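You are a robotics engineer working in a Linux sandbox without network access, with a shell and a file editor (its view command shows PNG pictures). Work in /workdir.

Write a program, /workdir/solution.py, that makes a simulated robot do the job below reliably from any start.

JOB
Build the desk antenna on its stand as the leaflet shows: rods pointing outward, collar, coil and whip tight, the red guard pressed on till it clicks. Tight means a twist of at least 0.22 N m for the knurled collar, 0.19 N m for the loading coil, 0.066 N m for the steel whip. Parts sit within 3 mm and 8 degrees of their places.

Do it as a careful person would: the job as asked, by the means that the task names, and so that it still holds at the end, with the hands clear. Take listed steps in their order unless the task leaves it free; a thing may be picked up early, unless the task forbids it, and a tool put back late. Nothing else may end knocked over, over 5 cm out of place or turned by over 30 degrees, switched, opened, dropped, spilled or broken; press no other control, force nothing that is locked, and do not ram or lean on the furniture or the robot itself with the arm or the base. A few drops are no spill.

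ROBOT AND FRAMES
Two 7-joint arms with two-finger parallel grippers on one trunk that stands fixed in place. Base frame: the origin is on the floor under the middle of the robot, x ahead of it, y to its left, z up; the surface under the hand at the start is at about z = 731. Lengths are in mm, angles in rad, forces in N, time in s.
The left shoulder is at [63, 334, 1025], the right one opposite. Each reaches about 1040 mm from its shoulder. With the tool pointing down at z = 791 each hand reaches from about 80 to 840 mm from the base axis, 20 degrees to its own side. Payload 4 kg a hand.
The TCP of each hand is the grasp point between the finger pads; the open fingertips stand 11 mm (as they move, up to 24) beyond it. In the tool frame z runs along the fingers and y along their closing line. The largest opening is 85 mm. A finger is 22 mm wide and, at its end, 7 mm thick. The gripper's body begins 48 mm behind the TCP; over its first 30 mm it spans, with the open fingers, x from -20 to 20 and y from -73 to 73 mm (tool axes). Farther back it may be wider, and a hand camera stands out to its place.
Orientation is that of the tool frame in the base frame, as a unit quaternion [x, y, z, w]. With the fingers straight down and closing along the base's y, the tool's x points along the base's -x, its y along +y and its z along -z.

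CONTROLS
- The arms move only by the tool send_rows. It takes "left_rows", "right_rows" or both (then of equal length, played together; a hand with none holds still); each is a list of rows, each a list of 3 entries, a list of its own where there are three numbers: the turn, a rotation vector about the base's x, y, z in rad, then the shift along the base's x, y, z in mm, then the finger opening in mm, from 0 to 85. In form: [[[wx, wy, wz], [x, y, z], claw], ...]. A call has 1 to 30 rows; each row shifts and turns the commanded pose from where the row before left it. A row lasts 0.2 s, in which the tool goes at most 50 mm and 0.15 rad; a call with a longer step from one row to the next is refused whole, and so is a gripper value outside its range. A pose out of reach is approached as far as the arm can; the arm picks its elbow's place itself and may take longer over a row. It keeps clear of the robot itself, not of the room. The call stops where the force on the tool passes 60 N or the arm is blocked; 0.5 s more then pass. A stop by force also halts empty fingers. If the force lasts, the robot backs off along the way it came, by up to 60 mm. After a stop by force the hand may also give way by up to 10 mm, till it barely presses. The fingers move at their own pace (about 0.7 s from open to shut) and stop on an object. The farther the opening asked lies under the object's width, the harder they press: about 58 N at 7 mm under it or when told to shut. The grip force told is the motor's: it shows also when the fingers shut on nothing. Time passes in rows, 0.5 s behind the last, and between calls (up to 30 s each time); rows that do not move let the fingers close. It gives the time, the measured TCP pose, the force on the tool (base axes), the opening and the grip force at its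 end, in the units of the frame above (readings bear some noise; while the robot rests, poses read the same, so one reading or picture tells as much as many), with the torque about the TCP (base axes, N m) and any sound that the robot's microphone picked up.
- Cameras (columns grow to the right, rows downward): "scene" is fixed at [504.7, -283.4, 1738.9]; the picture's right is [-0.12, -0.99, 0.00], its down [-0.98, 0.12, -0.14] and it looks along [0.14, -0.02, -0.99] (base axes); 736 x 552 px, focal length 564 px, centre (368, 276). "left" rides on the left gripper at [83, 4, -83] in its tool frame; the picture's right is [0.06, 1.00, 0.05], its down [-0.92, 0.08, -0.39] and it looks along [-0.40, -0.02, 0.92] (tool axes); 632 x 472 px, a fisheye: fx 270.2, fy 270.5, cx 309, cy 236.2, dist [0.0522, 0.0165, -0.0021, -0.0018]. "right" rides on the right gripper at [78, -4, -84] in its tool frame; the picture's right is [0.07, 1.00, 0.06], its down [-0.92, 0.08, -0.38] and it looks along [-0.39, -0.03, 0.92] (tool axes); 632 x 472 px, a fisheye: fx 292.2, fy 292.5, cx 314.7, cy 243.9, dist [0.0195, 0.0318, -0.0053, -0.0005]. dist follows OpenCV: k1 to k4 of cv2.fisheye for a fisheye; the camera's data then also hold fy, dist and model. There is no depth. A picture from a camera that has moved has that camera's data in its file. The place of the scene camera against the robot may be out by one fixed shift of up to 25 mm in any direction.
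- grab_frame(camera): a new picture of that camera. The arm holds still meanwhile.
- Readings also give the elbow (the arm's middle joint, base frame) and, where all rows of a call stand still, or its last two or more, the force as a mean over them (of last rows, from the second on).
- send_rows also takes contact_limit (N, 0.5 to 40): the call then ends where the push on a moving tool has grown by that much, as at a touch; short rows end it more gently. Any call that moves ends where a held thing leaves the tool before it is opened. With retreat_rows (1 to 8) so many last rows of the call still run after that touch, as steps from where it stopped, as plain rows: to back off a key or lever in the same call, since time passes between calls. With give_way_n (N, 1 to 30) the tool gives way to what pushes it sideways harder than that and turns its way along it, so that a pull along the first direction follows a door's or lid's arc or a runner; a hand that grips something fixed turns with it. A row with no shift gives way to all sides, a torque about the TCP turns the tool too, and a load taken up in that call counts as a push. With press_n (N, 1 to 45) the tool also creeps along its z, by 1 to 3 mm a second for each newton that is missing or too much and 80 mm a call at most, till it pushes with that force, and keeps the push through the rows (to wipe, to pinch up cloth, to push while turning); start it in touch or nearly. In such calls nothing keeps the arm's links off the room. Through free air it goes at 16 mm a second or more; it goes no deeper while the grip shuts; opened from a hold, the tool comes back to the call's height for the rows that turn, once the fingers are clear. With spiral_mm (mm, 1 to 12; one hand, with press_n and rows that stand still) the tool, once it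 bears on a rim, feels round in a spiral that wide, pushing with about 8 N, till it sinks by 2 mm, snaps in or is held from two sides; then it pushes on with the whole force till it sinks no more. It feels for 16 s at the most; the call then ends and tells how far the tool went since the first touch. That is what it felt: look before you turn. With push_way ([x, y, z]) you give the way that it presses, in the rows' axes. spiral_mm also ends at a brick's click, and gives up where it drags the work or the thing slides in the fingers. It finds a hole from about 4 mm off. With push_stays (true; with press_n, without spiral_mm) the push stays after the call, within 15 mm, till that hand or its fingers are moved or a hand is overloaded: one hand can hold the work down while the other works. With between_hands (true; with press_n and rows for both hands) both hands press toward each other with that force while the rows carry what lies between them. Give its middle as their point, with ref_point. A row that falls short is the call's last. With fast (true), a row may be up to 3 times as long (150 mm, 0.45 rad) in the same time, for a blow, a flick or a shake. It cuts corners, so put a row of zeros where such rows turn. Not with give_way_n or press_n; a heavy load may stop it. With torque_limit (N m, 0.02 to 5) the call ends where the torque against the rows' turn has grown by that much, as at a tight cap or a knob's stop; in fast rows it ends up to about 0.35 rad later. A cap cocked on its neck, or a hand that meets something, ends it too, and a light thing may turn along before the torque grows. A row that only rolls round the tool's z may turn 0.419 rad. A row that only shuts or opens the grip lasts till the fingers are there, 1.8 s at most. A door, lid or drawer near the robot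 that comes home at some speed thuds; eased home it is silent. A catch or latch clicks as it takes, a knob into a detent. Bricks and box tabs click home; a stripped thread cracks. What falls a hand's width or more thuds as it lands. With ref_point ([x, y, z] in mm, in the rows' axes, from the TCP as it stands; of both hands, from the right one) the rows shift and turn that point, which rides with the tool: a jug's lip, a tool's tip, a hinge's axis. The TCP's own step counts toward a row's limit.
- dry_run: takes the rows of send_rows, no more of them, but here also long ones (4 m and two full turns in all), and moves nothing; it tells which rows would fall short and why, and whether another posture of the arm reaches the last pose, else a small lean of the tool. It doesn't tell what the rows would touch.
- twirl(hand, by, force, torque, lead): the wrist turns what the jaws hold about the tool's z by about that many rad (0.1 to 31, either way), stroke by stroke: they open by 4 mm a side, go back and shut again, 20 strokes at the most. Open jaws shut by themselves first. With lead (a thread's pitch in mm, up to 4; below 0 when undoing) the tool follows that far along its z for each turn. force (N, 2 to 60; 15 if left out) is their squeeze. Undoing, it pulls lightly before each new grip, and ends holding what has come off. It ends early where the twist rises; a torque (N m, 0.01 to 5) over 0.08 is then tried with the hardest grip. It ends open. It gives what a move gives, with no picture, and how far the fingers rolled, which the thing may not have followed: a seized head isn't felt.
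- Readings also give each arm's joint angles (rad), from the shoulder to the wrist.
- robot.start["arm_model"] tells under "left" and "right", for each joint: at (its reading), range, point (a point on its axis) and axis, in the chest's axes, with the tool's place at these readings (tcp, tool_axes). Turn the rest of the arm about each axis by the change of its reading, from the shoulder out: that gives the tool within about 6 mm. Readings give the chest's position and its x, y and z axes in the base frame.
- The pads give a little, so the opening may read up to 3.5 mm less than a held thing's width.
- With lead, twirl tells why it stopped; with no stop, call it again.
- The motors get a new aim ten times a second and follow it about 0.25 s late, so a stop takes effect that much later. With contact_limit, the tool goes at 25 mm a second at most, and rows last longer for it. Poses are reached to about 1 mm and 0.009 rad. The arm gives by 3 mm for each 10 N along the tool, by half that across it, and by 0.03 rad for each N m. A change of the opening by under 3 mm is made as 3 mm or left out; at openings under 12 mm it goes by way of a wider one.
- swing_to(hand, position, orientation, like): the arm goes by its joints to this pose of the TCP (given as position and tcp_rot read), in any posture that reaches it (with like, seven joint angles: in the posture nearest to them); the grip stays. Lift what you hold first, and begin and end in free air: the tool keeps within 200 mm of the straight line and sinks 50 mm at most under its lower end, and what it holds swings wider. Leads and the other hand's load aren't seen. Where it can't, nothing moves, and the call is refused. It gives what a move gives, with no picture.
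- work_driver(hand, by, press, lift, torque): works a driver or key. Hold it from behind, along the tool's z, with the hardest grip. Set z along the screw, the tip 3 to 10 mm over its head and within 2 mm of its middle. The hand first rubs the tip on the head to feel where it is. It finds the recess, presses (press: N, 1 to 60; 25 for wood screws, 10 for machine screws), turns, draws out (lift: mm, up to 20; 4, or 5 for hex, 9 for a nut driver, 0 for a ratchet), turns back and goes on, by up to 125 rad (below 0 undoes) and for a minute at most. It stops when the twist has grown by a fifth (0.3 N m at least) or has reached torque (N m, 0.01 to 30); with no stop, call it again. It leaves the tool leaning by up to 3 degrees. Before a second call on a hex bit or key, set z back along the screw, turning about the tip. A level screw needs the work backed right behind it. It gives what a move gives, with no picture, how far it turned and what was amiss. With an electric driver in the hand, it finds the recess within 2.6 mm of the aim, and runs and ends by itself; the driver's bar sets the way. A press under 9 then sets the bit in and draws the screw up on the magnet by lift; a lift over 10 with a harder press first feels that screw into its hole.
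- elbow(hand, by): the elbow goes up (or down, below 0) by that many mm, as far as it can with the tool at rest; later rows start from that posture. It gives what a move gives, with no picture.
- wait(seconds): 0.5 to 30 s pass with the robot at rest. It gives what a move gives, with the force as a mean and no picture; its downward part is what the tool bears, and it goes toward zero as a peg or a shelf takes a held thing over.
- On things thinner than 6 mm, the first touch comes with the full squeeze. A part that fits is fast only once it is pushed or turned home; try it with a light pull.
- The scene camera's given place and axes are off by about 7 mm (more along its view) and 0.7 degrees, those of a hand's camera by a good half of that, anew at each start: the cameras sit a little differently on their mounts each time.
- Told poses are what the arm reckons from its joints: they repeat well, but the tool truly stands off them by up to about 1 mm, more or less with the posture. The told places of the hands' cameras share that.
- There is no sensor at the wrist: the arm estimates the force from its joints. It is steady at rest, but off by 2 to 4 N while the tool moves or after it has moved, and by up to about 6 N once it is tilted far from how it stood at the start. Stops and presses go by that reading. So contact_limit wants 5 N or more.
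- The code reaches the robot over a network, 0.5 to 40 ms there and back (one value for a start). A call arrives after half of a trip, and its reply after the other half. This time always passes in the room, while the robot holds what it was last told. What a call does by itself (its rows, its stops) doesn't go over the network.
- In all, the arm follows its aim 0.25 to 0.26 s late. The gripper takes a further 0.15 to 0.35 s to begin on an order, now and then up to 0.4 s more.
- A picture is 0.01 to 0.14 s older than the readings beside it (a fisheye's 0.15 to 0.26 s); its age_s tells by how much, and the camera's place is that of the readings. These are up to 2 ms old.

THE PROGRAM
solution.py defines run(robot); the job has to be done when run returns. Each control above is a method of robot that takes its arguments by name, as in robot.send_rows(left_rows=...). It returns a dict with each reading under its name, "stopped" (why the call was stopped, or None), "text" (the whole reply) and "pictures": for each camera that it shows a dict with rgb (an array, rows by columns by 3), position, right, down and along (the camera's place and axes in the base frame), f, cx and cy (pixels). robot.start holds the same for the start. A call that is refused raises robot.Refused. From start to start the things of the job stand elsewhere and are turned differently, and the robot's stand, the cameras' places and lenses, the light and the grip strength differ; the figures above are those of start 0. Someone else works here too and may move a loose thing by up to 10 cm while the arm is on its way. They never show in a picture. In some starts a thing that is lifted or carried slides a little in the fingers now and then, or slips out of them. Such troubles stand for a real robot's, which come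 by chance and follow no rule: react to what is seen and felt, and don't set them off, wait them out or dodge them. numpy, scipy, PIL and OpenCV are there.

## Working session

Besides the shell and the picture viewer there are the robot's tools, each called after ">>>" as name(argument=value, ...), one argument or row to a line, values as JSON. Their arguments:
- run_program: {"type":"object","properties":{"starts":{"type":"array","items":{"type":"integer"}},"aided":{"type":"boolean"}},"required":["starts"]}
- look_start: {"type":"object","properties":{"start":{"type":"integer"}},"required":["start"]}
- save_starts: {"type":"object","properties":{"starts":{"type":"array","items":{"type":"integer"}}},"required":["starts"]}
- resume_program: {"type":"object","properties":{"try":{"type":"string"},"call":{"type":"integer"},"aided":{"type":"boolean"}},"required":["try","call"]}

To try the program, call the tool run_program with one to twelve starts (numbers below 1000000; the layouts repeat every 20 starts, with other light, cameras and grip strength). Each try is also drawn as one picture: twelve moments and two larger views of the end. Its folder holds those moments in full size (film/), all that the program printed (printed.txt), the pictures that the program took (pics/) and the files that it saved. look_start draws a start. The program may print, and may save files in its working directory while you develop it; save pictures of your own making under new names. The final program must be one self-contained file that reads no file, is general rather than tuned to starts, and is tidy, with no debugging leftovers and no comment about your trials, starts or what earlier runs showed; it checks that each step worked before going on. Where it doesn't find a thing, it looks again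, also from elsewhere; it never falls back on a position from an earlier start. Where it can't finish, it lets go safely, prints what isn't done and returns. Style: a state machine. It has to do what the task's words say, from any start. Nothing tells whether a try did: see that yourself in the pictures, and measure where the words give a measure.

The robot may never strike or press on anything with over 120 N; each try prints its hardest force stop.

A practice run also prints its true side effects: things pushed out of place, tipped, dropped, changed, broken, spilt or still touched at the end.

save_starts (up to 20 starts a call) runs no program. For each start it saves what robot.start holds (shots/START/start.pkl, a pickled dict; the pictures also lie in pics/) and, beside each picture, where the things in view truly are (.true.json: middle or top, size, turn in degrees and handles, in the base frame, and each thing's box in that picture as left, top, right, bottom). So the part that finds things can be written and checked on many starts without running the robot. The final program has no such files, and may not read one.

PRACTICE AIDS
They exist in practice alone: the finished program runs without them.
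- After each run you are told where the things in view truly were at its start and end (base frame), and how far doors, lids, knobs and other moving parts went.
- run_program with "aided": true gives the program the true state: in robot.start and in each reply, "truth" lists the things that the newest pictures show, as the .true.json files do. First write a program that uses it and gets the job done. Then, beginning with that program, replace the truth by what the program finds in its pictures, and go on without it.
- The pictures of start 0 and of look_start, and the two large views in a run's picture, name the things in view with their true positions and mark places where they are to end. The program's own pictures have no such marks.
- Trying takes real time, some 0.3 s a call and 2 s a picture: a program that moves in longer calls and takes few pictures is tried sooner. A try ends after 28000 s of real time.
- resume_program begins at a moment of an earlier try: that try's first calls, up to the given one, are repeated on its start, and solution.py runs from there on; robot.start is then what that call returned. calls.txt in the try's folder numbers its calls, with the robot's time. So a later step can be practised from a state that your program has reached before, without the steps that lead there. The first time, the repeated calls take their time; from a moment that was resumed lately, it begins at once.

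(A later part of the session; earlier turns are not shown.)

>>> run_program(
  starts=[2,9,3],
  aided=true,
)

```text
start 2: the program ran to its end; ended at 1003 s after 586 calls; force stops 0; side effects: the hand isn't clear of ant whip; picture: runs/013_start2/film.png
truly, at the start (base frame, mm): antenna stand middle [497.0, -319.0, 806.0], turned 178.0 degrees; copper sleeve middle [466.0, -523.0, 755.0], turned 121.0 degrees; cross hub middle [782.0, -212.0, 739.0], turned -100.0 degrees; radial rod middle [603.0, -500.0, 742.0], turned -171.0 degrees; radial rod middle [743.0, -574.0, 742.0], turned -87.0 degrees; radial rod middle [650.0, -596.0, 742.0], turned 46.0 degrees; radial rod middle [744.0, -337.0, 742.0], turned -139.0 degrees; clamp disc middle [449.0, -93.0, 737.0], turned -161.0 degrees; insulator middle [777.0, -31.0, 739.0], turned -16.0 degrees; knurled collar middle [554.0, -122.0, 737.0], turned -38.0 degrees; loading coil middle [483.0, -189.0, 742.0], turned 50.0 degrees; steel whip middle [812.0, -543.0, 779.0], turned 62.0 degrees; tip guard middle [698.0, -533.0, 737.0], turned 86.0 degrees; radial holder middle [524.0, -556.0, 739.0], turned -93.0 degrees; training pack middle [597.0, 91.0, 773.0], turned -112.0 degrees; training pack middle [640.0, 74.0, 773.0], turned -112.0 degrees
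truly, at the end (base frame, mm): antenna stand middle [496.0, -316.0, 806.0], turned -172.0 degrees; copper sleeve middle [496.0, -316.0, 775.0], turned -37.0 degrees; cross hub middle [496.0, -316.0, 810.0], turned 8.0 degrees; radial rod middle [505.0, -378.0, 818.0], turned -82.0 degrees; radial rod middle [487.0, -253.0, 818.0], turned 99.0 degrees; radial rod middle [559.0, -307.0, 818.0], turned 8.0 degrees; radial rod middle [434.0, -324.0, 818.0], turned -172.0 degrees; clamp disc middle [497.0, -315.0, 836.0], turned 70.0 degrees; insulator middle [496.0, -316.0, 865.0], turned -43.0 degrees; knurled collar middle [496.0, -316.0, 850.0], turned 104.0 degrees; loading coil middle [496.0, -316.0, 897.0], turned -167.0 degrees; steel whip middle [496.0, -316.0, 959.0], turned -24.0 degrees; tip guard middle [698.0, -533.0, 737.0], turned 86.0 degrees; radial holder middle [524.0, -556.0, 739.0], turned -93.0 degrees; power supply middle [469.0, 228.0, 748.0], turned -85.0 degrees; cooling fan middle [602.0, 299.0, 750.0], turned -124.0 degrees
Stopped: todo. Not done: whip, guard

start 9: the program ran to its end; ended at 315 s after 181 calls; force stops 0; side effects: ant radial2 is still touched; picture: runs/013_start9/film.png
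truly, at the start (base frame, mm): antenna stand middle [463.0, -427.0, 814.0], turned -161.0 degrees; copper sleeve middle [629.0, -102.0, 762.0], turned -27.0 degrees; cross hub middle [479.0, -183.0, 746.0], turned 53.0 degrees; radial rod middle [335.0, -585.0, 749.0], turned -146.0 degrees; radial rod middle [673.0, -303.0, 749.0], turned 5.0 degrees; radial rod middle [696.0, -709.0, 749.0], turned -63.0 degrees; radial rod middle [452.0, -582.0, 749.0], turned -84.0 degrees; clamp disc middle [601.0, -544.0, 744.0], turned -56.0 degrees; insulator middle [631.0, -373.0, 746.0], turned 112.0 degrees; knurled collar middle [674.0, -172.0, 744.0], turned -179.0 degrees; loading coil middle [701.0, -522.0, 749.0], turned 93.0 degrees; steel whip middle [596.0, -677.0, 787.0], turned 74.0 degrees; tip guard middle [597.0, -243.0, 744.0], turned -90.0 degrees; power supply middle [596.0, 102.0, 753.0], turned -124.0 degrees; radial holder middle [524.0, -653.0, 746.0], turned -107.0 degrees; training pack middle [706.0, -39.0, 777.0], turned -92.0 degrees
truly, at the end (base frame, mm): antenna stand middle [461.0, -424.0, 814.0], turned -158.0 degrees; copper sleeve middle [462.0, -425.0, 783.0], turned 131.0 degrees; cross hub middle [461.0, -424.0, 819.0], turned 22.0 degrees; radial rod middle [402.0, -447.0, 826.0], turned -158.0 degrees; radial rod middle [521.0, -399.0, 827.0], turned 22.0 degrees; radial rod middle [437.0, -364.0, 821.0], turned 112.0 degrees; radial rod middle [485.0, -483.0, 832.0], turned -68.0 degrees; clamp disc middle [601.0, -544.0, 744.0], turned -56.0 degrees; insulator middle [631.0, -373.0, 746.0], turned 112.0 degrees; knurled collar middle [674.0, -172.0, 744.0], turned -179.0 degrees; loading coil middle [701.0, -522.0, 749.0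], turned 93.0 degrees; steel whip middle [596.0, -677.0, 787.0], turned 74.0 degrees; tip guard middle [597.0, -243.0, 744.0], turned -90.0 degrees; radial holder middle [524.0, -653.0, 746.0], turned -107.0 degrees; whip holder middle [596.0, -677.0, 746.0], turned -92.0 degrees; training pack middle [706.0, -39.0, 777.0], turned -92.0 degrees
Stopped: todo. Not done: rod, disc, collar, insulator, coil, whip, guard

start 3: the program ran to its end; ended at 268 s after 181 calls; force stops 0; side effects: none; picture: runs/013_start3/film.png
truly, at the start (base frame, mm): antenna stand middle [658.0, -255.0, 820.0], turned -179.0 degrees; copper sleeve middle [690.0, -416.0, 768.0], turned -163.0 degrees; cross hub middle [446.0, -309.0, 752.0], turned 127.0 degrees; radial rod middle [510.0, -131.0, 756.0], turned -176.0 degrees; radial rod middle [747.0, -631.0, 756.0], turned 160.0 degrees; radial rod middle [591.0, -644.0, 756.0], turned -73.0 degrees; radial rod middle [799.0, -368.0, 756.0], turned 8.0 degrees; clamp disc middle [368.0, -67.0, 750.0], turned 147.0 degrees; insulator middle [737.0, 71.0, 752.0], turned 84.0 degrees; knurled collar middle [685.0, -2.0, 750.0], turned 169.0 degrees; loading coil middle [777.0, -152.0, 756.0], turned -171.0 degrees; steel whip middle [768.0, -568.0, 793.0], turned -152.0 degrees; tip guard middle [506.0, -244.0, 750.0], turned 168.0 degrees; radial holder middle [595.0, -478.0, 752.0], turned 85.0 degrees; training pack middle [556.0, 120.0, 786.0], turned -72.0 degrees; training pack middle [600.0, 134.0, 786.0], turned -72.0 degrees
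truly, at the end (base frame, mm): antenna stand middle [658.0, -255.0, 820.0], turned -179.0 degrees; copper sleeve middle [658.0, -254.0, 789.0], turned 44.0 degrees; cross hub middle [658.0, -255.0, 824.0], turned -93.0 degrees; radial rod middle [594.0, -252.0, 832.0], turned 177.0 degrees; radial rod middle [486.0, -609.0, 750.0], turned 125.0 degrees; radial rod middle [660.0, -191.0, 832.0], turned 89.0 degrees; radial rod middle [722.0, -258.0, 832.0], turned -3.0 degrees; clamp disc middle [368.0, -67.0, 750.0], turned 147.0 degrees; insulator middle [737.0, 71.0, 752.0], turned 84.0 degrees; knurled collar middle [685.0, -2.0, 750.0], turned 169.0 degrees; loading coil middle [777.0, -152.0, 756.0], turned -171.0 degrees; steel whip middle [768.0, -568.0, 793.0], turned -152.0 degrees; tip guard middle [506.0, -244.0, 750.0], turned 168.0 degrees; radial holder middle [595.0, -478.0, 752.0], turned 85.0 degrees; whip holder middle [768.0, -568.0, 752.0], turned -92.0 degrees; power supply middle [461.0, 247.0, 760.0], turned -89.0 degrees
Stopped: todo. Not done: rod, disc, collar, insulator, coil, whip, guard
```

```bash
cd /workdir && ls && wc -l src/* && cat src/i_job.py
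```

```text
build.sh
cal0.npy
cal10.npy
dev.py
devtail.py
ed.py
exp.py
lib0.py
lib1.py
m1.py
m2.py
mont.py
pics
prod.py
runs
shots
showtrue.py
solution.py
src
start0
t1.py
t10.py
t2.py
t3.py
t4.py
t5.py
t6.py
t7.py
t8.py
t9.py
v
vis0.py
   85 src/a_head.py
  128 src/b_shapes.py
   60 src/c_kit.py
  284 src/d_sight.py
  200 src/e_find.py
  186 src/f_arm.py
  157 src/g_room.py
  134 src/h_plan.py
  556 src/i_job.py
 1790 total

# ---------------------------------------------------------------- the job

@dataclass(frozen=True)
class Step:
    """A step of the leaflet. Heights are those of the part's foot over the table, at the nominal size."""
    kind: Kind
    ledges: tuple           # where it may catch on its way down; the first is the top of what takes it
    seat: float
    travel: float = 0.0     # how far above its seat it may stop before it is screwed or pressed
    pitch: float = 0.0
    tight: float = 0.0      # the least twist in N m


STEPS = [
    Step(SLEEVE, (162, 92, 76), 22),
    Step(HUB, (162, 92), 76),
    *[Step(ROD, (94,), 80)] * 4,
    Step(DISC, (162, 132), 106),
    Step(COLLAR, (162, 132), 120, travel=10.5, pitch=1.5, tight=0.22),
    Step(INSULATOR, (162,), 134),
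    Step(COIL, (162,), 152, travel=7.5, pitch=1.0, tight=0.19),
    Step(WHIP, (203,), 196, travel=5.0, pitch=0.8, tight=0.066),
    Step(GUARD, (288,), 277, travel=9.0),
]
TWIST_MARGIN = 1.7          # screws are turned this much tighter than they have to be
SURVEY = [(430, -720, 0), (450, -400, 0), (450, -60, 0), (640, 0, 23), (640, -270, 23), (640, -530, 23), (620, -780, 23)]
SEEN = 0.22                 # the least match of a thing that is really there
TRIES = 10                  # how often one step may go wrong

State = Enum('State', 'SURVEY CALIBRATE FIND CHOOSE PICK SET_DOWN CARRY INSERT SCREW PRESS RELEASE '
                      'RECOVER SEARCH WITHDRAW DONE')


class Builder:
    """The state machine. Each state is the method of its name, which returns the next state."""

    def __init__(self, robot):
        self.bench = Bench()
        self.arm, self.room = Arm(robot, self.bench), Room(self.bench)
        self.views = []
        self.stand, self.loose, self.mounted = None, [], []
        self.part = self.plan = self.hold = None
        self.mounting = False
        self.unsure = []            # lying parts whose ends have not been told apart yet
        self.put_aside = []
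        self.shunned = []           # holds that failed on the part in hand
        self.troubles = 0

    @property
    def step(self):
        return STEPS[min(len(self.mounted), len(STEPS) - 1)]

    @property
    def scale(self):
        return self.bench.scale

    def run(self):
        state = State.SURVEY
        while state is not State.DONE:
            try:
                state = getattr(self, state.name.lower())()
            except (Trouble, self.arm.robot.Refused) as trouble:
                self.troubles += 1
                print(f'{self.step.kind.name}, {state.name.lower()}: {trouble}')
                if self.troubles > TRIES:
                    raise CannotFinish(str(trouble))
                if self.part and state is not State.WITHDRAW:
                    state = State.RECOVER

    # ------------------------------------------------------------ moving and looking

    def travel(self, goal, opening=None):
        """Takes the hand, with what it holds, to a pose by the lowest way that is free."""
        arm, start = self.arm, self.arm.tool
        obstacles, load = self.room.obstacles(self.hold and self.part), np.zeros((0, 4))
        if self.hold:
            points = self.hold.inverse()(self.part.kind.shape.hull * self.scale)
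            points = points[np.unique(np.round(points / 7), axis=0, return_index=True)[1]]
            load = np.column_stack([points, np.ones(len(points))])
        widest = max(arm.width, opening or 0)
        least = min(0.8, obstacles.clearance([start, goal], widest, load, True).min() - 0.5)

        def apart(pose, end):
            return length((pose.p - end.p)[:2]) + 40 * length(pose.R - end.R)

        def spare(poses):
            gaps = obstacles.clearance(poses, widest, load, True)
            return gaps, gaps - [min(12, least + 0.15 * min(apart(pose, start), apart(pose, goal))) for pose in poses]

        for path in routes(start, arm.spin, goal, 32 if self.hold else 48):
            gaps, left = spare([start, *path])
            if left.min() < 0:
                continue
            tight = [pose for a, b, gap in zip([start, *path], path, np.minimum(gaps[1:], gaps[:-1])) if gap < 29
                     for pose in straight(a, b, 7)]
            if (not tight or spare(tight)[1].min() >= 0) and arm.can_follow(path):
                arm.asked = arm.asked if opening is None else opening
                arm.follow(path, rest=2)
                return
        raise NoWay('no free way for the arm')

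    def look_at(self, point, distance, side=EZ):
        """A picture of a point from about that far off on one side of it."""
        camera, ray = np.array([80.0, 0, -84]), unit(np.array([-0.2, 0, 1]))
        leans = [np.zeros(3), *(angle * DEG * level(way * DEG) for angle in (12, 25, 40) for way in range(0, 360, 45))]
        axes = [hand(spin * DEG, lean) for spin in range(0, 360, 30) for lean in leans]
        tools = [Pose(point - R @ (camera + ray * distance * far), R) for far in (1, 1.3, 1.7, 2.4) for R in axes]
        costs = strain(tools) + [25 * angle_between(-tool.R @ ray, side) ** 2 - 4 * -tool.R[2, 2]
                                 + 8 * length(tool(camera) - point) / distance
                                 + 0.5 * length(tool.R - self.arm.tool.R) for tool in tools]
        order = np.argsort(costs)[:400]
        gaps = self.room.obstacles().clearance([tools[i] for i in order], OPEN, airborne=True)
        costs = costs[order] + excess(gaps, 29, 10)
        for i in np.argsort(costs)[:24:8]:
            if np.isfinite(costs[i]):
                with contextlib.suppress(NoWay):
                    self.travel(tools[order[i]], None if self.hold else OPEN)
                    return self.arm.look()
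        raise NoWay('no free place to look from')

    def nominal(self, height):
        return self.bench.table + height * self.scale

    # ------------------------------------------------------------ getting to know the bench

    def survey(self):
        self.arm.park_left()
        for back in (0, 60):
            for x, y, lean in SURVEY:
                self.travel(Pose(np.array([x - back, y + back, 1000.0]), hand(0, -lean * DEG * EY)), OPEN)
                self.views.append(self.arm.look())
            found = find_stand(self.views)
            if found:
                self.stand = found
                self.room.things = [found]
                return State.CALIBRATE
        raise CannotFinish('the stand was not found')

    def calibrate(self):
        """Looks at the stand with the hand spun and leant, which shows how the camera is mounted."""
        outward = bearing(self.stand.pose.p - SHOULDER)
        above = self.stand.pose.p + (162 * self.scale + 50) * EZ - 20 * level(outward)
        for spin, lean, way in ((-110, 0, 0), (-90, 27, 180), (-30, 0, 0), (0, 30, -90), (50, 0, 0), (90, 27, 0), (150, 0, 0)):
            R = hand(outward + spin * DEG, lean * DEG * level(outward + way * DEG))
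            with contextlib.suppress(NoWay):
                self.travel(within_reach(Pose(above - 2 * lean * unit(R[:, 2] * [1, 1, 0]), R), 690))
                self.views.append(self.arm.look())
        calibrate(self.bench, [self.stand], self.views, (12, 9, 6, 4, 3))
        square_up(self.stand, self.views)
        if match(self.stand, self.views) < SEEN:
            raise CannotFinish('the camera could not be calibrated on the stand')
        return State.FIND

    def vacant(self, points):
        """Which points lie on the bench and not on a known thing."""
        free = within_bench(points[:, 0], points[:, 1])
        for thing in self.room.things:
            free &= np.linalg.norm((points - middle_of(thing, self.bench))[:, :2], axis=1) > thing.kind.size + 3
        return free

    def find(self):
        wanted = [HUB, SLEEVE, COLLAR, ROD, ROD, ROD, ROD, COIL, GUARD, FULL_HOLDER, DISC, INSULATOR]
        views, self.room.things = self.views, [self.stand]
        for again in (False, True):
            if again and wanted:
                self.room.carve(self.views)
                views = list(self.sweep(np.array([550, -400, self.bench.table]), 650))
            for kind in dict.fromkeys(wanted):
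                ups = rests(kind) if again else [EX] if kind in (COIL, GUARD) else [EZ]
                found = detect(kind, views, ups, self.vacant, 3 + wanted.count(kind))
                kit = np.mean([thing.pose.p for thing in self.room.things], 0)
                found = [(score - length(thing.pose.p - kit) ** 2 / 1e6 * (kind is INSULATOR), thing)
                         for score, thing in found if score > SEEN + 0.08 * (kind.colour == 'pale')]
                for _, thing in sorted(found, key=lambda pair: -pair[0])[:wanted.count(kind)]:
                    wanted.remove(kind)
                    self.room.things.append(thing)
        self.unsure = [thing for thing in self.room.things if thing.kind in (COIL, GUARD)]
        calibrate(self.bench, [thing for thing in self.room.things if thing not in self.unsure], self.views, (4, 3, 2, 1.5))
        square_up(self.stand, self.views)
        for holder in [thing for thing in self.room.things if thing.kind is FULL_HOLDER]:
            holder.kind = HOLDER
            self.room.things.append(Thing(WHIP, holder.pose.shifted(WHIP_IN_HOLDER.p * self.scale)))
        self.loose = [thing for thing in self.room.things if thing.kind in GRIPS]
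        self.room.carve(self.views)
        return State.CHOOSE

    def sweep(self, around, radius):
        """Pictures of the bench within some distance of a point, the nearest first."""
        points = [np.array([x, y, self.bench.table]) for x in (380, 580, 780) for y in range(-900, 200, 200)]
        points = [point for point in points if length(point - around) < radius]
        while points:
            around = points.pop(int(np.argmin([length(point - around) for point in points])))
            with contextlib.suppress(NoWay):
                yield self.look_at(around, 260)

    def tell_ends(self, thing):
        """A close look shows which end of a lying part is its top."""
        self.part = thing
        views = [self.look_at(middle_of(thing, self.bench), 135)]
        orient(thing, views, ON_TABLE)
        if match(thing, views) < SEEN:
            raise Trouble(f'the {thing.kind.name} is no longer where it was')
        self.unsure.remove(thing)

    # ------------------------------------------------------------ choosing the next move

    def seats(self, step):
        """The poses in which a part is in its place."""
        if step.kind is ROD:
            hub = self.mounted[1].pose
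            sockets = [hub * Pose((socket + 4 * EZ) * self.scale, turn(bearing(socket) * EZ)) for socket in SOCKETS]
            return [pose for pose in sockets if all(length(pose.p - rod.pose.p) > 10 for rod in self.mounted[2:])]
        count = step.kind.folds or 24
        return [self.stand.pose * Pose(step.seat * self.scale * EZ, turn(2 * math.pi * i / count * EZ)) for i in range(count)]

    def rise(self, step):
        """How far the hand goes straight up from a mounted part."""
        return self.scale * max(step.ledges[0] - step.seat, step.kind.shape.high[2] - max(GRIPS[step.kind][0].floor, 0)) + 12

    def plan_mounting(self, thing, also=()):
        step = next(step for step in STEPS if step.kind is thing.kind)
        return best_plan(thing, self.seats(step), self.rise(step), True, self.room.obstacles(thing, also),
                         self.scale, self.shunned)

    def plan_moving(self, thing, also=()):
        """A plan to stand a part upright in a roomy place, or else to lay it there so that it can be stood up."""
        spots, obstacles = self.room.free_spots(thing, self.stand), self.room.obstacles(thing, also)
        for up in (EZ, EX) if spots and thing.pose.R[2, 2] < 0.9 else (EZ,) if spots else ():
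            targets = [resting(thing.kind, up, yaw * DEG, self.bench) for yaw in range(0, 360, 20)]
            targets = [pose.shifted(spot - pose.R @ thing.kind.shape.middle * [1, 1, 0]) for spot in spots for pose in targets]
            plan = best_plan(thing, targets, HOVER, False, obstacles, self.scale, self.shunned)
            if plan:
                return plan
        return None

    def hemmed_in(self):
        """The loose parts that would be hard to get at under the rods."""
        rods = [Thing(ROD, pose) for pose in self.seats(self.step)]
        for thing in self.loose:
            if thing not in self.put_aside and length(middle_of(thing, self.bench) - self.stand.pose.p) < 170:
                plan = self.plan_moving(thing, rods)
                if not plan or plan.cost > 9:
                    yield thing

    def choose(self):
        if len(self.mounted) == len(STEPS):
            return State.WITHDRAW
        kind = self.step.kind
        wanted = [thing for thing in self.loose if thing.kind is kind]
        if not wanted:
            self.part = Thing(kind, Pose(np.array([550, -400, self.bench.table])))
            return State.SEARCH
        first = list(self.hemmed_in()) if len(self.mounted) == 2 else []
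        neighbours = sorted((thing for thing in self.loose if thing not in wanted + self.put_aside),
                            key=lambda thing: length(thing.pose.p - wanted[0].pose.p))
        for group in (*([thing] for thing in first), wanted, *([thing] for thing in neighbours[:3])):
            options = []
            for thing in group:
                if thing in self.unsure:
                    self.tell_ends(thing)
                plan = self.plan_mounting(thing) if thing.kind is kind else None
                options += [(plan.cost, True, thing, plan)] if plan else []
            for thing in group if min([np.inf, *(option[0] for option in options)]) > 10 else ():
                plan = self.plan_moving(thing)
                options += [(plan.cost + 9 + 20 * self.put_aside.count(thing), False, thing, plan)] if plan else []
            if options:
                _, self.mounting, self.part, self.plan = min(options, key=lambda option: option[0])
                return State.PICK
        self.part = wanted[0]
        raise Trouble(f'no way to take hold of the {kind.name}')

    # ------------------------------------------------------------ taking and putting

    def held_pose(self):
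        return self.arm.tool * self.hold.inverse()

    def in_front(self, thing, view):
        """The known things that are nearer to the camera than this one."""
        def distance(other):
            return length(middle_of(other, self.bench) - view.camera.p)
        return [other for other in self.room.things if other.kind not in (STAND, HOLDER) and distance(other) < distance(thing)]

    def pick(self):
        arm, part, plan = self.arm, self.part, self.plan
        self.travel((part.pose * plan.hold).shifted(HOVER * EZ), plan.opening)
        view = arm.look()
        views = [view.without(self.in_front(part, view))]
        seen = fit(Thing(part.kind, part.pose), views, ON_TABLE, (5, 3, 2, 1.5))
        if match(seen, views) < 0.7 * SEEN or length(seen.pose.p - part.pose.p) > 4:
            raise Trouble(f'the {part.kind.name} is no longer where it was')
        part.pose = seen.pose
        grasp = part.pose * plan.hold
        self.shunned.append(plan.hold)
        arm.settle(grasp.shifted(HOVER * EZ), 1.0)
        for _ in range(2):
            if not arm.follow(straight(arm.tool, grasp, 5), contact_limit=8):
                break
        if length(grasp.p - arm.tool.p) > 3:
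            raise Trouble('the hand met something on its way down')
        arm.settle(grasp, 0.5)
        arm.take(plan.width)
        self.hold = centred(part.pose.inverse() * arm.tool, plan.hold)
        self.grip_view = self.in_hand(arm.look())
        arm.shift(HOVER * EZ, 12)
        self.shunned.pop()
        return State.CARRY if self.mounting else State.SET_DOWN

    def in_hand(self, view):
        """The part's pose in the tool's frame as a picture shows it."""
        x, y, z = self.arm.tool.R.T
        across = unit(np.cross(y, self.held_pose().p - view.camera.p))
        thing = fit(Thing(self.part.kind, self.held_pose()), [view], np.array([[*across, 0, 0, 0]]))
        return self.arm.tool.inverse() * thing.pose

    def lower(self, goal, ledges):
        """Goes straight down till the part touches something, slowly where a touch is to be expected."""
        path, drop = [self.arm.tool], self.arm.tool.p[2] - self.held_pose().p[2]
        while path[-1].p[2] - drop > goal - 2.5:
            foot = path[-1].p[2] - drop
            path.append(path[-1].shifted(-EZ * (1.2 if any(-6 < foot - z < 7 for z in (*ledges, goal)) else 5)))
        if len(path) > 1:
            self.arm.follow(path[1:], contact_limit=7)
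        return self.held_pose().p[2] - goal

    def let_go(self, spare, rise):
        self.part.pose, self.hold = self.held_pose(), None
        self.arm.grip(self.plan.width + spare)
        self.arm.follow([within_reach(pose, 730) for pose in straight(self.arm.tool, self.arm.tool.shifted(rise * EZ), 15)], rest=1)

    def best_place(self, targets, rise):
        options = placings(self.hold, targets, rise, self.plan.width + 8, self.room.obstacles(self.part))
        options = options or placings(self.plan.hold, targets, rise, self.plan.width + 8, self.room.obstacles(self.part))
        if not options:
            raise Trouble('no room to put the part')
        return options[0][1]

    def set_down(self):
        target = self.best_place(self.plan.targets, HOVER)
        self.travel((target * self.hold).shifted(30 * EZ))
        self.arm.settle((target * self.hold).shifted(20 * EZ), 0.6)
        if self.lower(target.p[2], ()) > 2:
            self.lower(target.p[2], ())
        self.let_go(16, HOVER)
        self.part.pose = target.shifted((self.part.pose.p - target.p) * [1, 1, 0])
        self.put_aside.append(self.part)
        if self.put_aside.count(self.part) > TRIES:
            raise CannotFinish(f'no good hold on the {self.part.kind.name}')
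        return State.CHOOSE

    # ------------------------------------------------------------ mounting

    def locate_stand(self, view):
        """Brings the stand and what is on it to where a picture shows them. Tells whether it was near."""
        held = [Thing(self.part.kind, self.held_pose())] if self.hold else []
        views = [view.without(self.mounted + held)]
        seen = fit(Thing(STAND, self.stand.pose), views, ON_TABLE[:2], (5, 3, 2, 1.5))
        by = seen.pose.p - self.stand.pose.p
        for thing in (self.stand, *self.mounted):
            thing.pose = thing.pose.shifted(by)
        if self.step.kind is ROD:
            fit(self.mounted[1], [view.without(self.mounted[2:] + held)], ON_TABLE, (4, 2.5, 1.5))
        return True

    def stroke(self, tool, axis, rise):
        """From which angle to which the hand can swing easily about the post."""
        angles = np.arange(-18, 19) * 10 * DEG
        tools = [tool.turned(turn(angle * EZ), axis) for angle in angles]
        costs = column_costs(tools, rise, self.plan.width + 10, self.room.obstacles(self.part))
        costs += [100 * (abs(spin_of(other) - spin_of(tool) - angle) > 1) for other, angle in zip(tools, angles)]
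        first = last = 18
        while last - first < 23:
            below, above = (costs[i] if 0 <= i < len(costs) else np.inf for i in (first - 1, last + 1))
            if min(below, above) > min(costs[18], 5) + 3 and last - first >= 4:
                break
            first, last = (first - 1, last) if below < above else (first, last + 1)
        return angles[last], angles[first]

    def carry(self):
        arm, step = self.arm, self.step
        target = self.best_place(self.seats(step), self.rise(step))
        back = self.stroke(target * self.hold, target.p, self.rise(step))[0] if step.pitch else 0.0

        def hover():
            return (target.turned(turn(back * EZ), target.p) * self.hold).shifted(((step.ledges[0] - step.seat) * self.scale + 10) * EZ)

        self.travel(hover())
        view = arm.look()
        self.slid = self.in_hand(view).p - self.grip_view.p
        self.locate_stand(view)
        target = min(self.seats(step), key=lambda seat: length(seat.R - target.R))
        arm.settle(hover())
        self.target = target
        return State.INSERT

    def insert(self):
        arm, step = self.arm, self.step
        ledges = [self.nominal(height) for height in step.ledges]
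        last, stuck = np.inf, 0
        while stuck < 4:
            above = self.lower(self.target.p[2], ledges)
            if above < step.travel * self.scale + (0.8 if step.travel else 2.0):
                return State.SCREW if step.pitch else State.PRESS if step.travel else State.RELEASE
            if above > last - 1.5:
                stuck += 1
                if step.kind is HUB and stuck % 2:
                    self.wiggle(4 * stuck * DEG)
                else:
                    arm.stay(3, press_n=9, spiral_mm=2 + stuck, push_way=[0, 0, -1])
            last = above
        raise Trouble('the part does not go down into its place')

    def wiggle(self, angle):
        """Turns the part to and fro under a light push till it sinks."""
        height = self.held_pose().p[2]
        for by in (angle, -angle, -angle, angle):
            tool, part = self.arm.tool, self.held_pose()
            self.arm.follow([tool.turned(turn(by * i / 6 * EZ), part.p) for i in range(1, 7)], press_n=6, push_way=[0, 0, -1])
            if self.held_pose().p[2] < height - 2:
                return

    def swing(self, start, angle, drop=0.0, rate=0.14, **options):
        count = math.ceil(abs(angle) / rate)
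        path = [start.turned(turn(angle * i / count * EZ), self.target.p).shifted(-drop * i / count * EZ) for i in range(1, count + 1)]
        return bool(path) and self.arm.follow(path, **options)

    def twist_on_opening(self):
        """Opens the fingers. The torque that goes with that was the twist on the part."""
        arm, axis = self.arm, self.target.p
        loaded = arm.moment(axis)
        arm.grip(max(self.plan.width + 8, 14))
        free = [arm.moment(axis)]
        if loaded - free[0] > 0.4 * self.step.tight:
            for _ in range(2):
                arm.wait()
                free.append(arm.moment(axis))
        return loaded - np.mean(free)

    def screw(self):
        arm, step, axis = self.arm, self.step, self.target.p
        seated = self.target * self.hold
        begin, end = self.stroke(seated, axis, 0)
        above = self.held_pose().p[2] - axis[2]

        def angle():
            return wrap(arm.spin - spin_of(seated) - (begin + end) / 2) + (begin + end) / 2

        def go_to(goal):
            self.swing(arm.tool, goal - angle())
            arm.settle(seated.turned(turn(goal * EZ), axis).shifted(max(above, 0) * EZ), 0.5)

        twist, stopped = 0.0, False
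        while twist < 0.7 * step.tight:
            if above < -(3 + step.travel):
                raise Trouble('the thread does not take')
            if arm.asked != SHUT:
                go_to(begin)
                arm.grip(self.plan.width - 3 if self.plan.width > 10 else SHUT)
            first = angle()
            drop = min(max(above, 0), step.pitch * (first - end) / (2 * math.pi))
            self.swing(arm.tool, end - first, drop, torque_limit=0.3)
            above -= step.pitch * max(first - angle(), 0.3) / (2 * math.pi)
            twist = self.twist_on_opening()
        above = 0.0
        go_to(min(begin, 0.6))
        for _ in range(12):
            arm.grip(SHUT)
            self.swing(arm.tool, -0.12, rate=0.06)
            if self.twist_on_opening() > TWIST_MARGIN * step.tight:
                go_to(0.0)
                return State.RELEASE
        raise Trouble('the part does not get tight')

    def press(self):
        arm = self.arm
        arm.heard = ''
        for force in (12, 22, 33, 45):
            arm.stay(6, press_n=force, push_way=[0, 0, -1])
            if 'click' in arm.heard:
                return State.RELEASE
        raise Trouble('the guard does not click')

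    def release(self):
        part, step = self.part, self.step
        self.let_go(8 if step.kind is ROD else 14, self.rise(step))
        view = self.arm.look()
        seen = fit(Thing(part.kind, self.target), [view], ON_TABLE, (4, 2.5, 1.5))
        if match(seen, [view]) < 0.5 * SEEN or length(seen.pose.p - self.target.p) > 2.5:
            raise Trouble('the part does not show in its place')
        part.pose = seen.pose if step.kind is HUB else self.target
        self.loose.remove(part)
        self.mounted.append(part)
        self.part, self.shunned, self.troubles = None, [], 0
        print(f'{step.kind.name}: in place')
        return State.CHOOSE

    # ------------------------------------------------------------ when something went wrong

    def recover(self):
        arm = self.arm
        if self.hold:
            raise CannotFinish('todo')
        arm.grip(max(arm.asked, self.plan.opening if self.plan else OPEN))
        arm.follow([within_reach(pose) for pose in straight(arm.tool, arm.tool.shifted(HOVER * EZ), 20)])
        return State.SEARCH

    def search(self):
        """Looks for the part in hand: round where it was last, then farther and farther off."""
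        part, kind = self.part, self.part.kind
        for group in (self.loose, self.unsure, self.room.things):
            if part in group:
                group.remove(part)
        place = np.array([*middle_of(part, self.bench)[:2], self.bench.table])
        near = (self.look_at(place, 270, unit(EZ + 0.45 * level(bearing(place - SHOULDER) + way * DEG))) for way in (90, 180, -90))
        views, tried = [], []
        for view in itertools.chain(near, self.sweep(place, 1200)):
            views = [view.without([thing for thing in self.room.things if thing.kind in GRIPS]), *views[:3]]
            for score, thing in detect_anywhere(kind, views)[:2] if len(views) > 1 else ():
                middle = middle_of(thing, self.bench)
                if score > 0.8 * SEEN and all(length(middle - other) > 15 for other in tried):
                    tried.append(middle)
                    if self.examine(thing):
                        part.pose = thing.pose
                        self.loose.append(part)
                        self.room.things.append(part)
                        return State.CHOOSE
        raise CannotFinish(f'the {kind.name} was not found')

    def examine(self, thing):
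        """Close pictures from three sides show how a part lies. Tells whether it is really there."""
        middle = middle_of(thing, self.bench)
        others = list(self.room.things)
        self.room.things.append(thing)
        try:
            outward = bearing(middle - SHOULDER)
            views = [self.look_at(middle, 160, unit(EZ + slant * level(outward + way * DEG)))
                     for slant, way in ((0.6, 110), (0.6, -110), (0, 0))]
            views = [view.without(self.in_front(thing, view)) for view in views]
        finally:
            self.room.things = others
        return settle_pose(thing, views) > SEEN

    def withdraw(self):
        away = self.stand.pose.p + 300 * level(bearing(SHOULDER - self.stand.pose.p) + 60 * DEG)
        self.travel(within_reach(Pose(np.array([max(away[0], 380), away[1], self.bench.table + 330]),
                                      hand(bearing(away - SHOULDER)))), OPEN)
        return State.DONE


def run(robot):
    builder = Builder(robot)
    try:
        builder.run()
        print('The antenna is built.')
    except CannotFinish as reason:
        print(f'Stopped: {reason}. Not done:', ', '.join(step.kind.name for step in STEPS[len(builder.mounted):]))
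```

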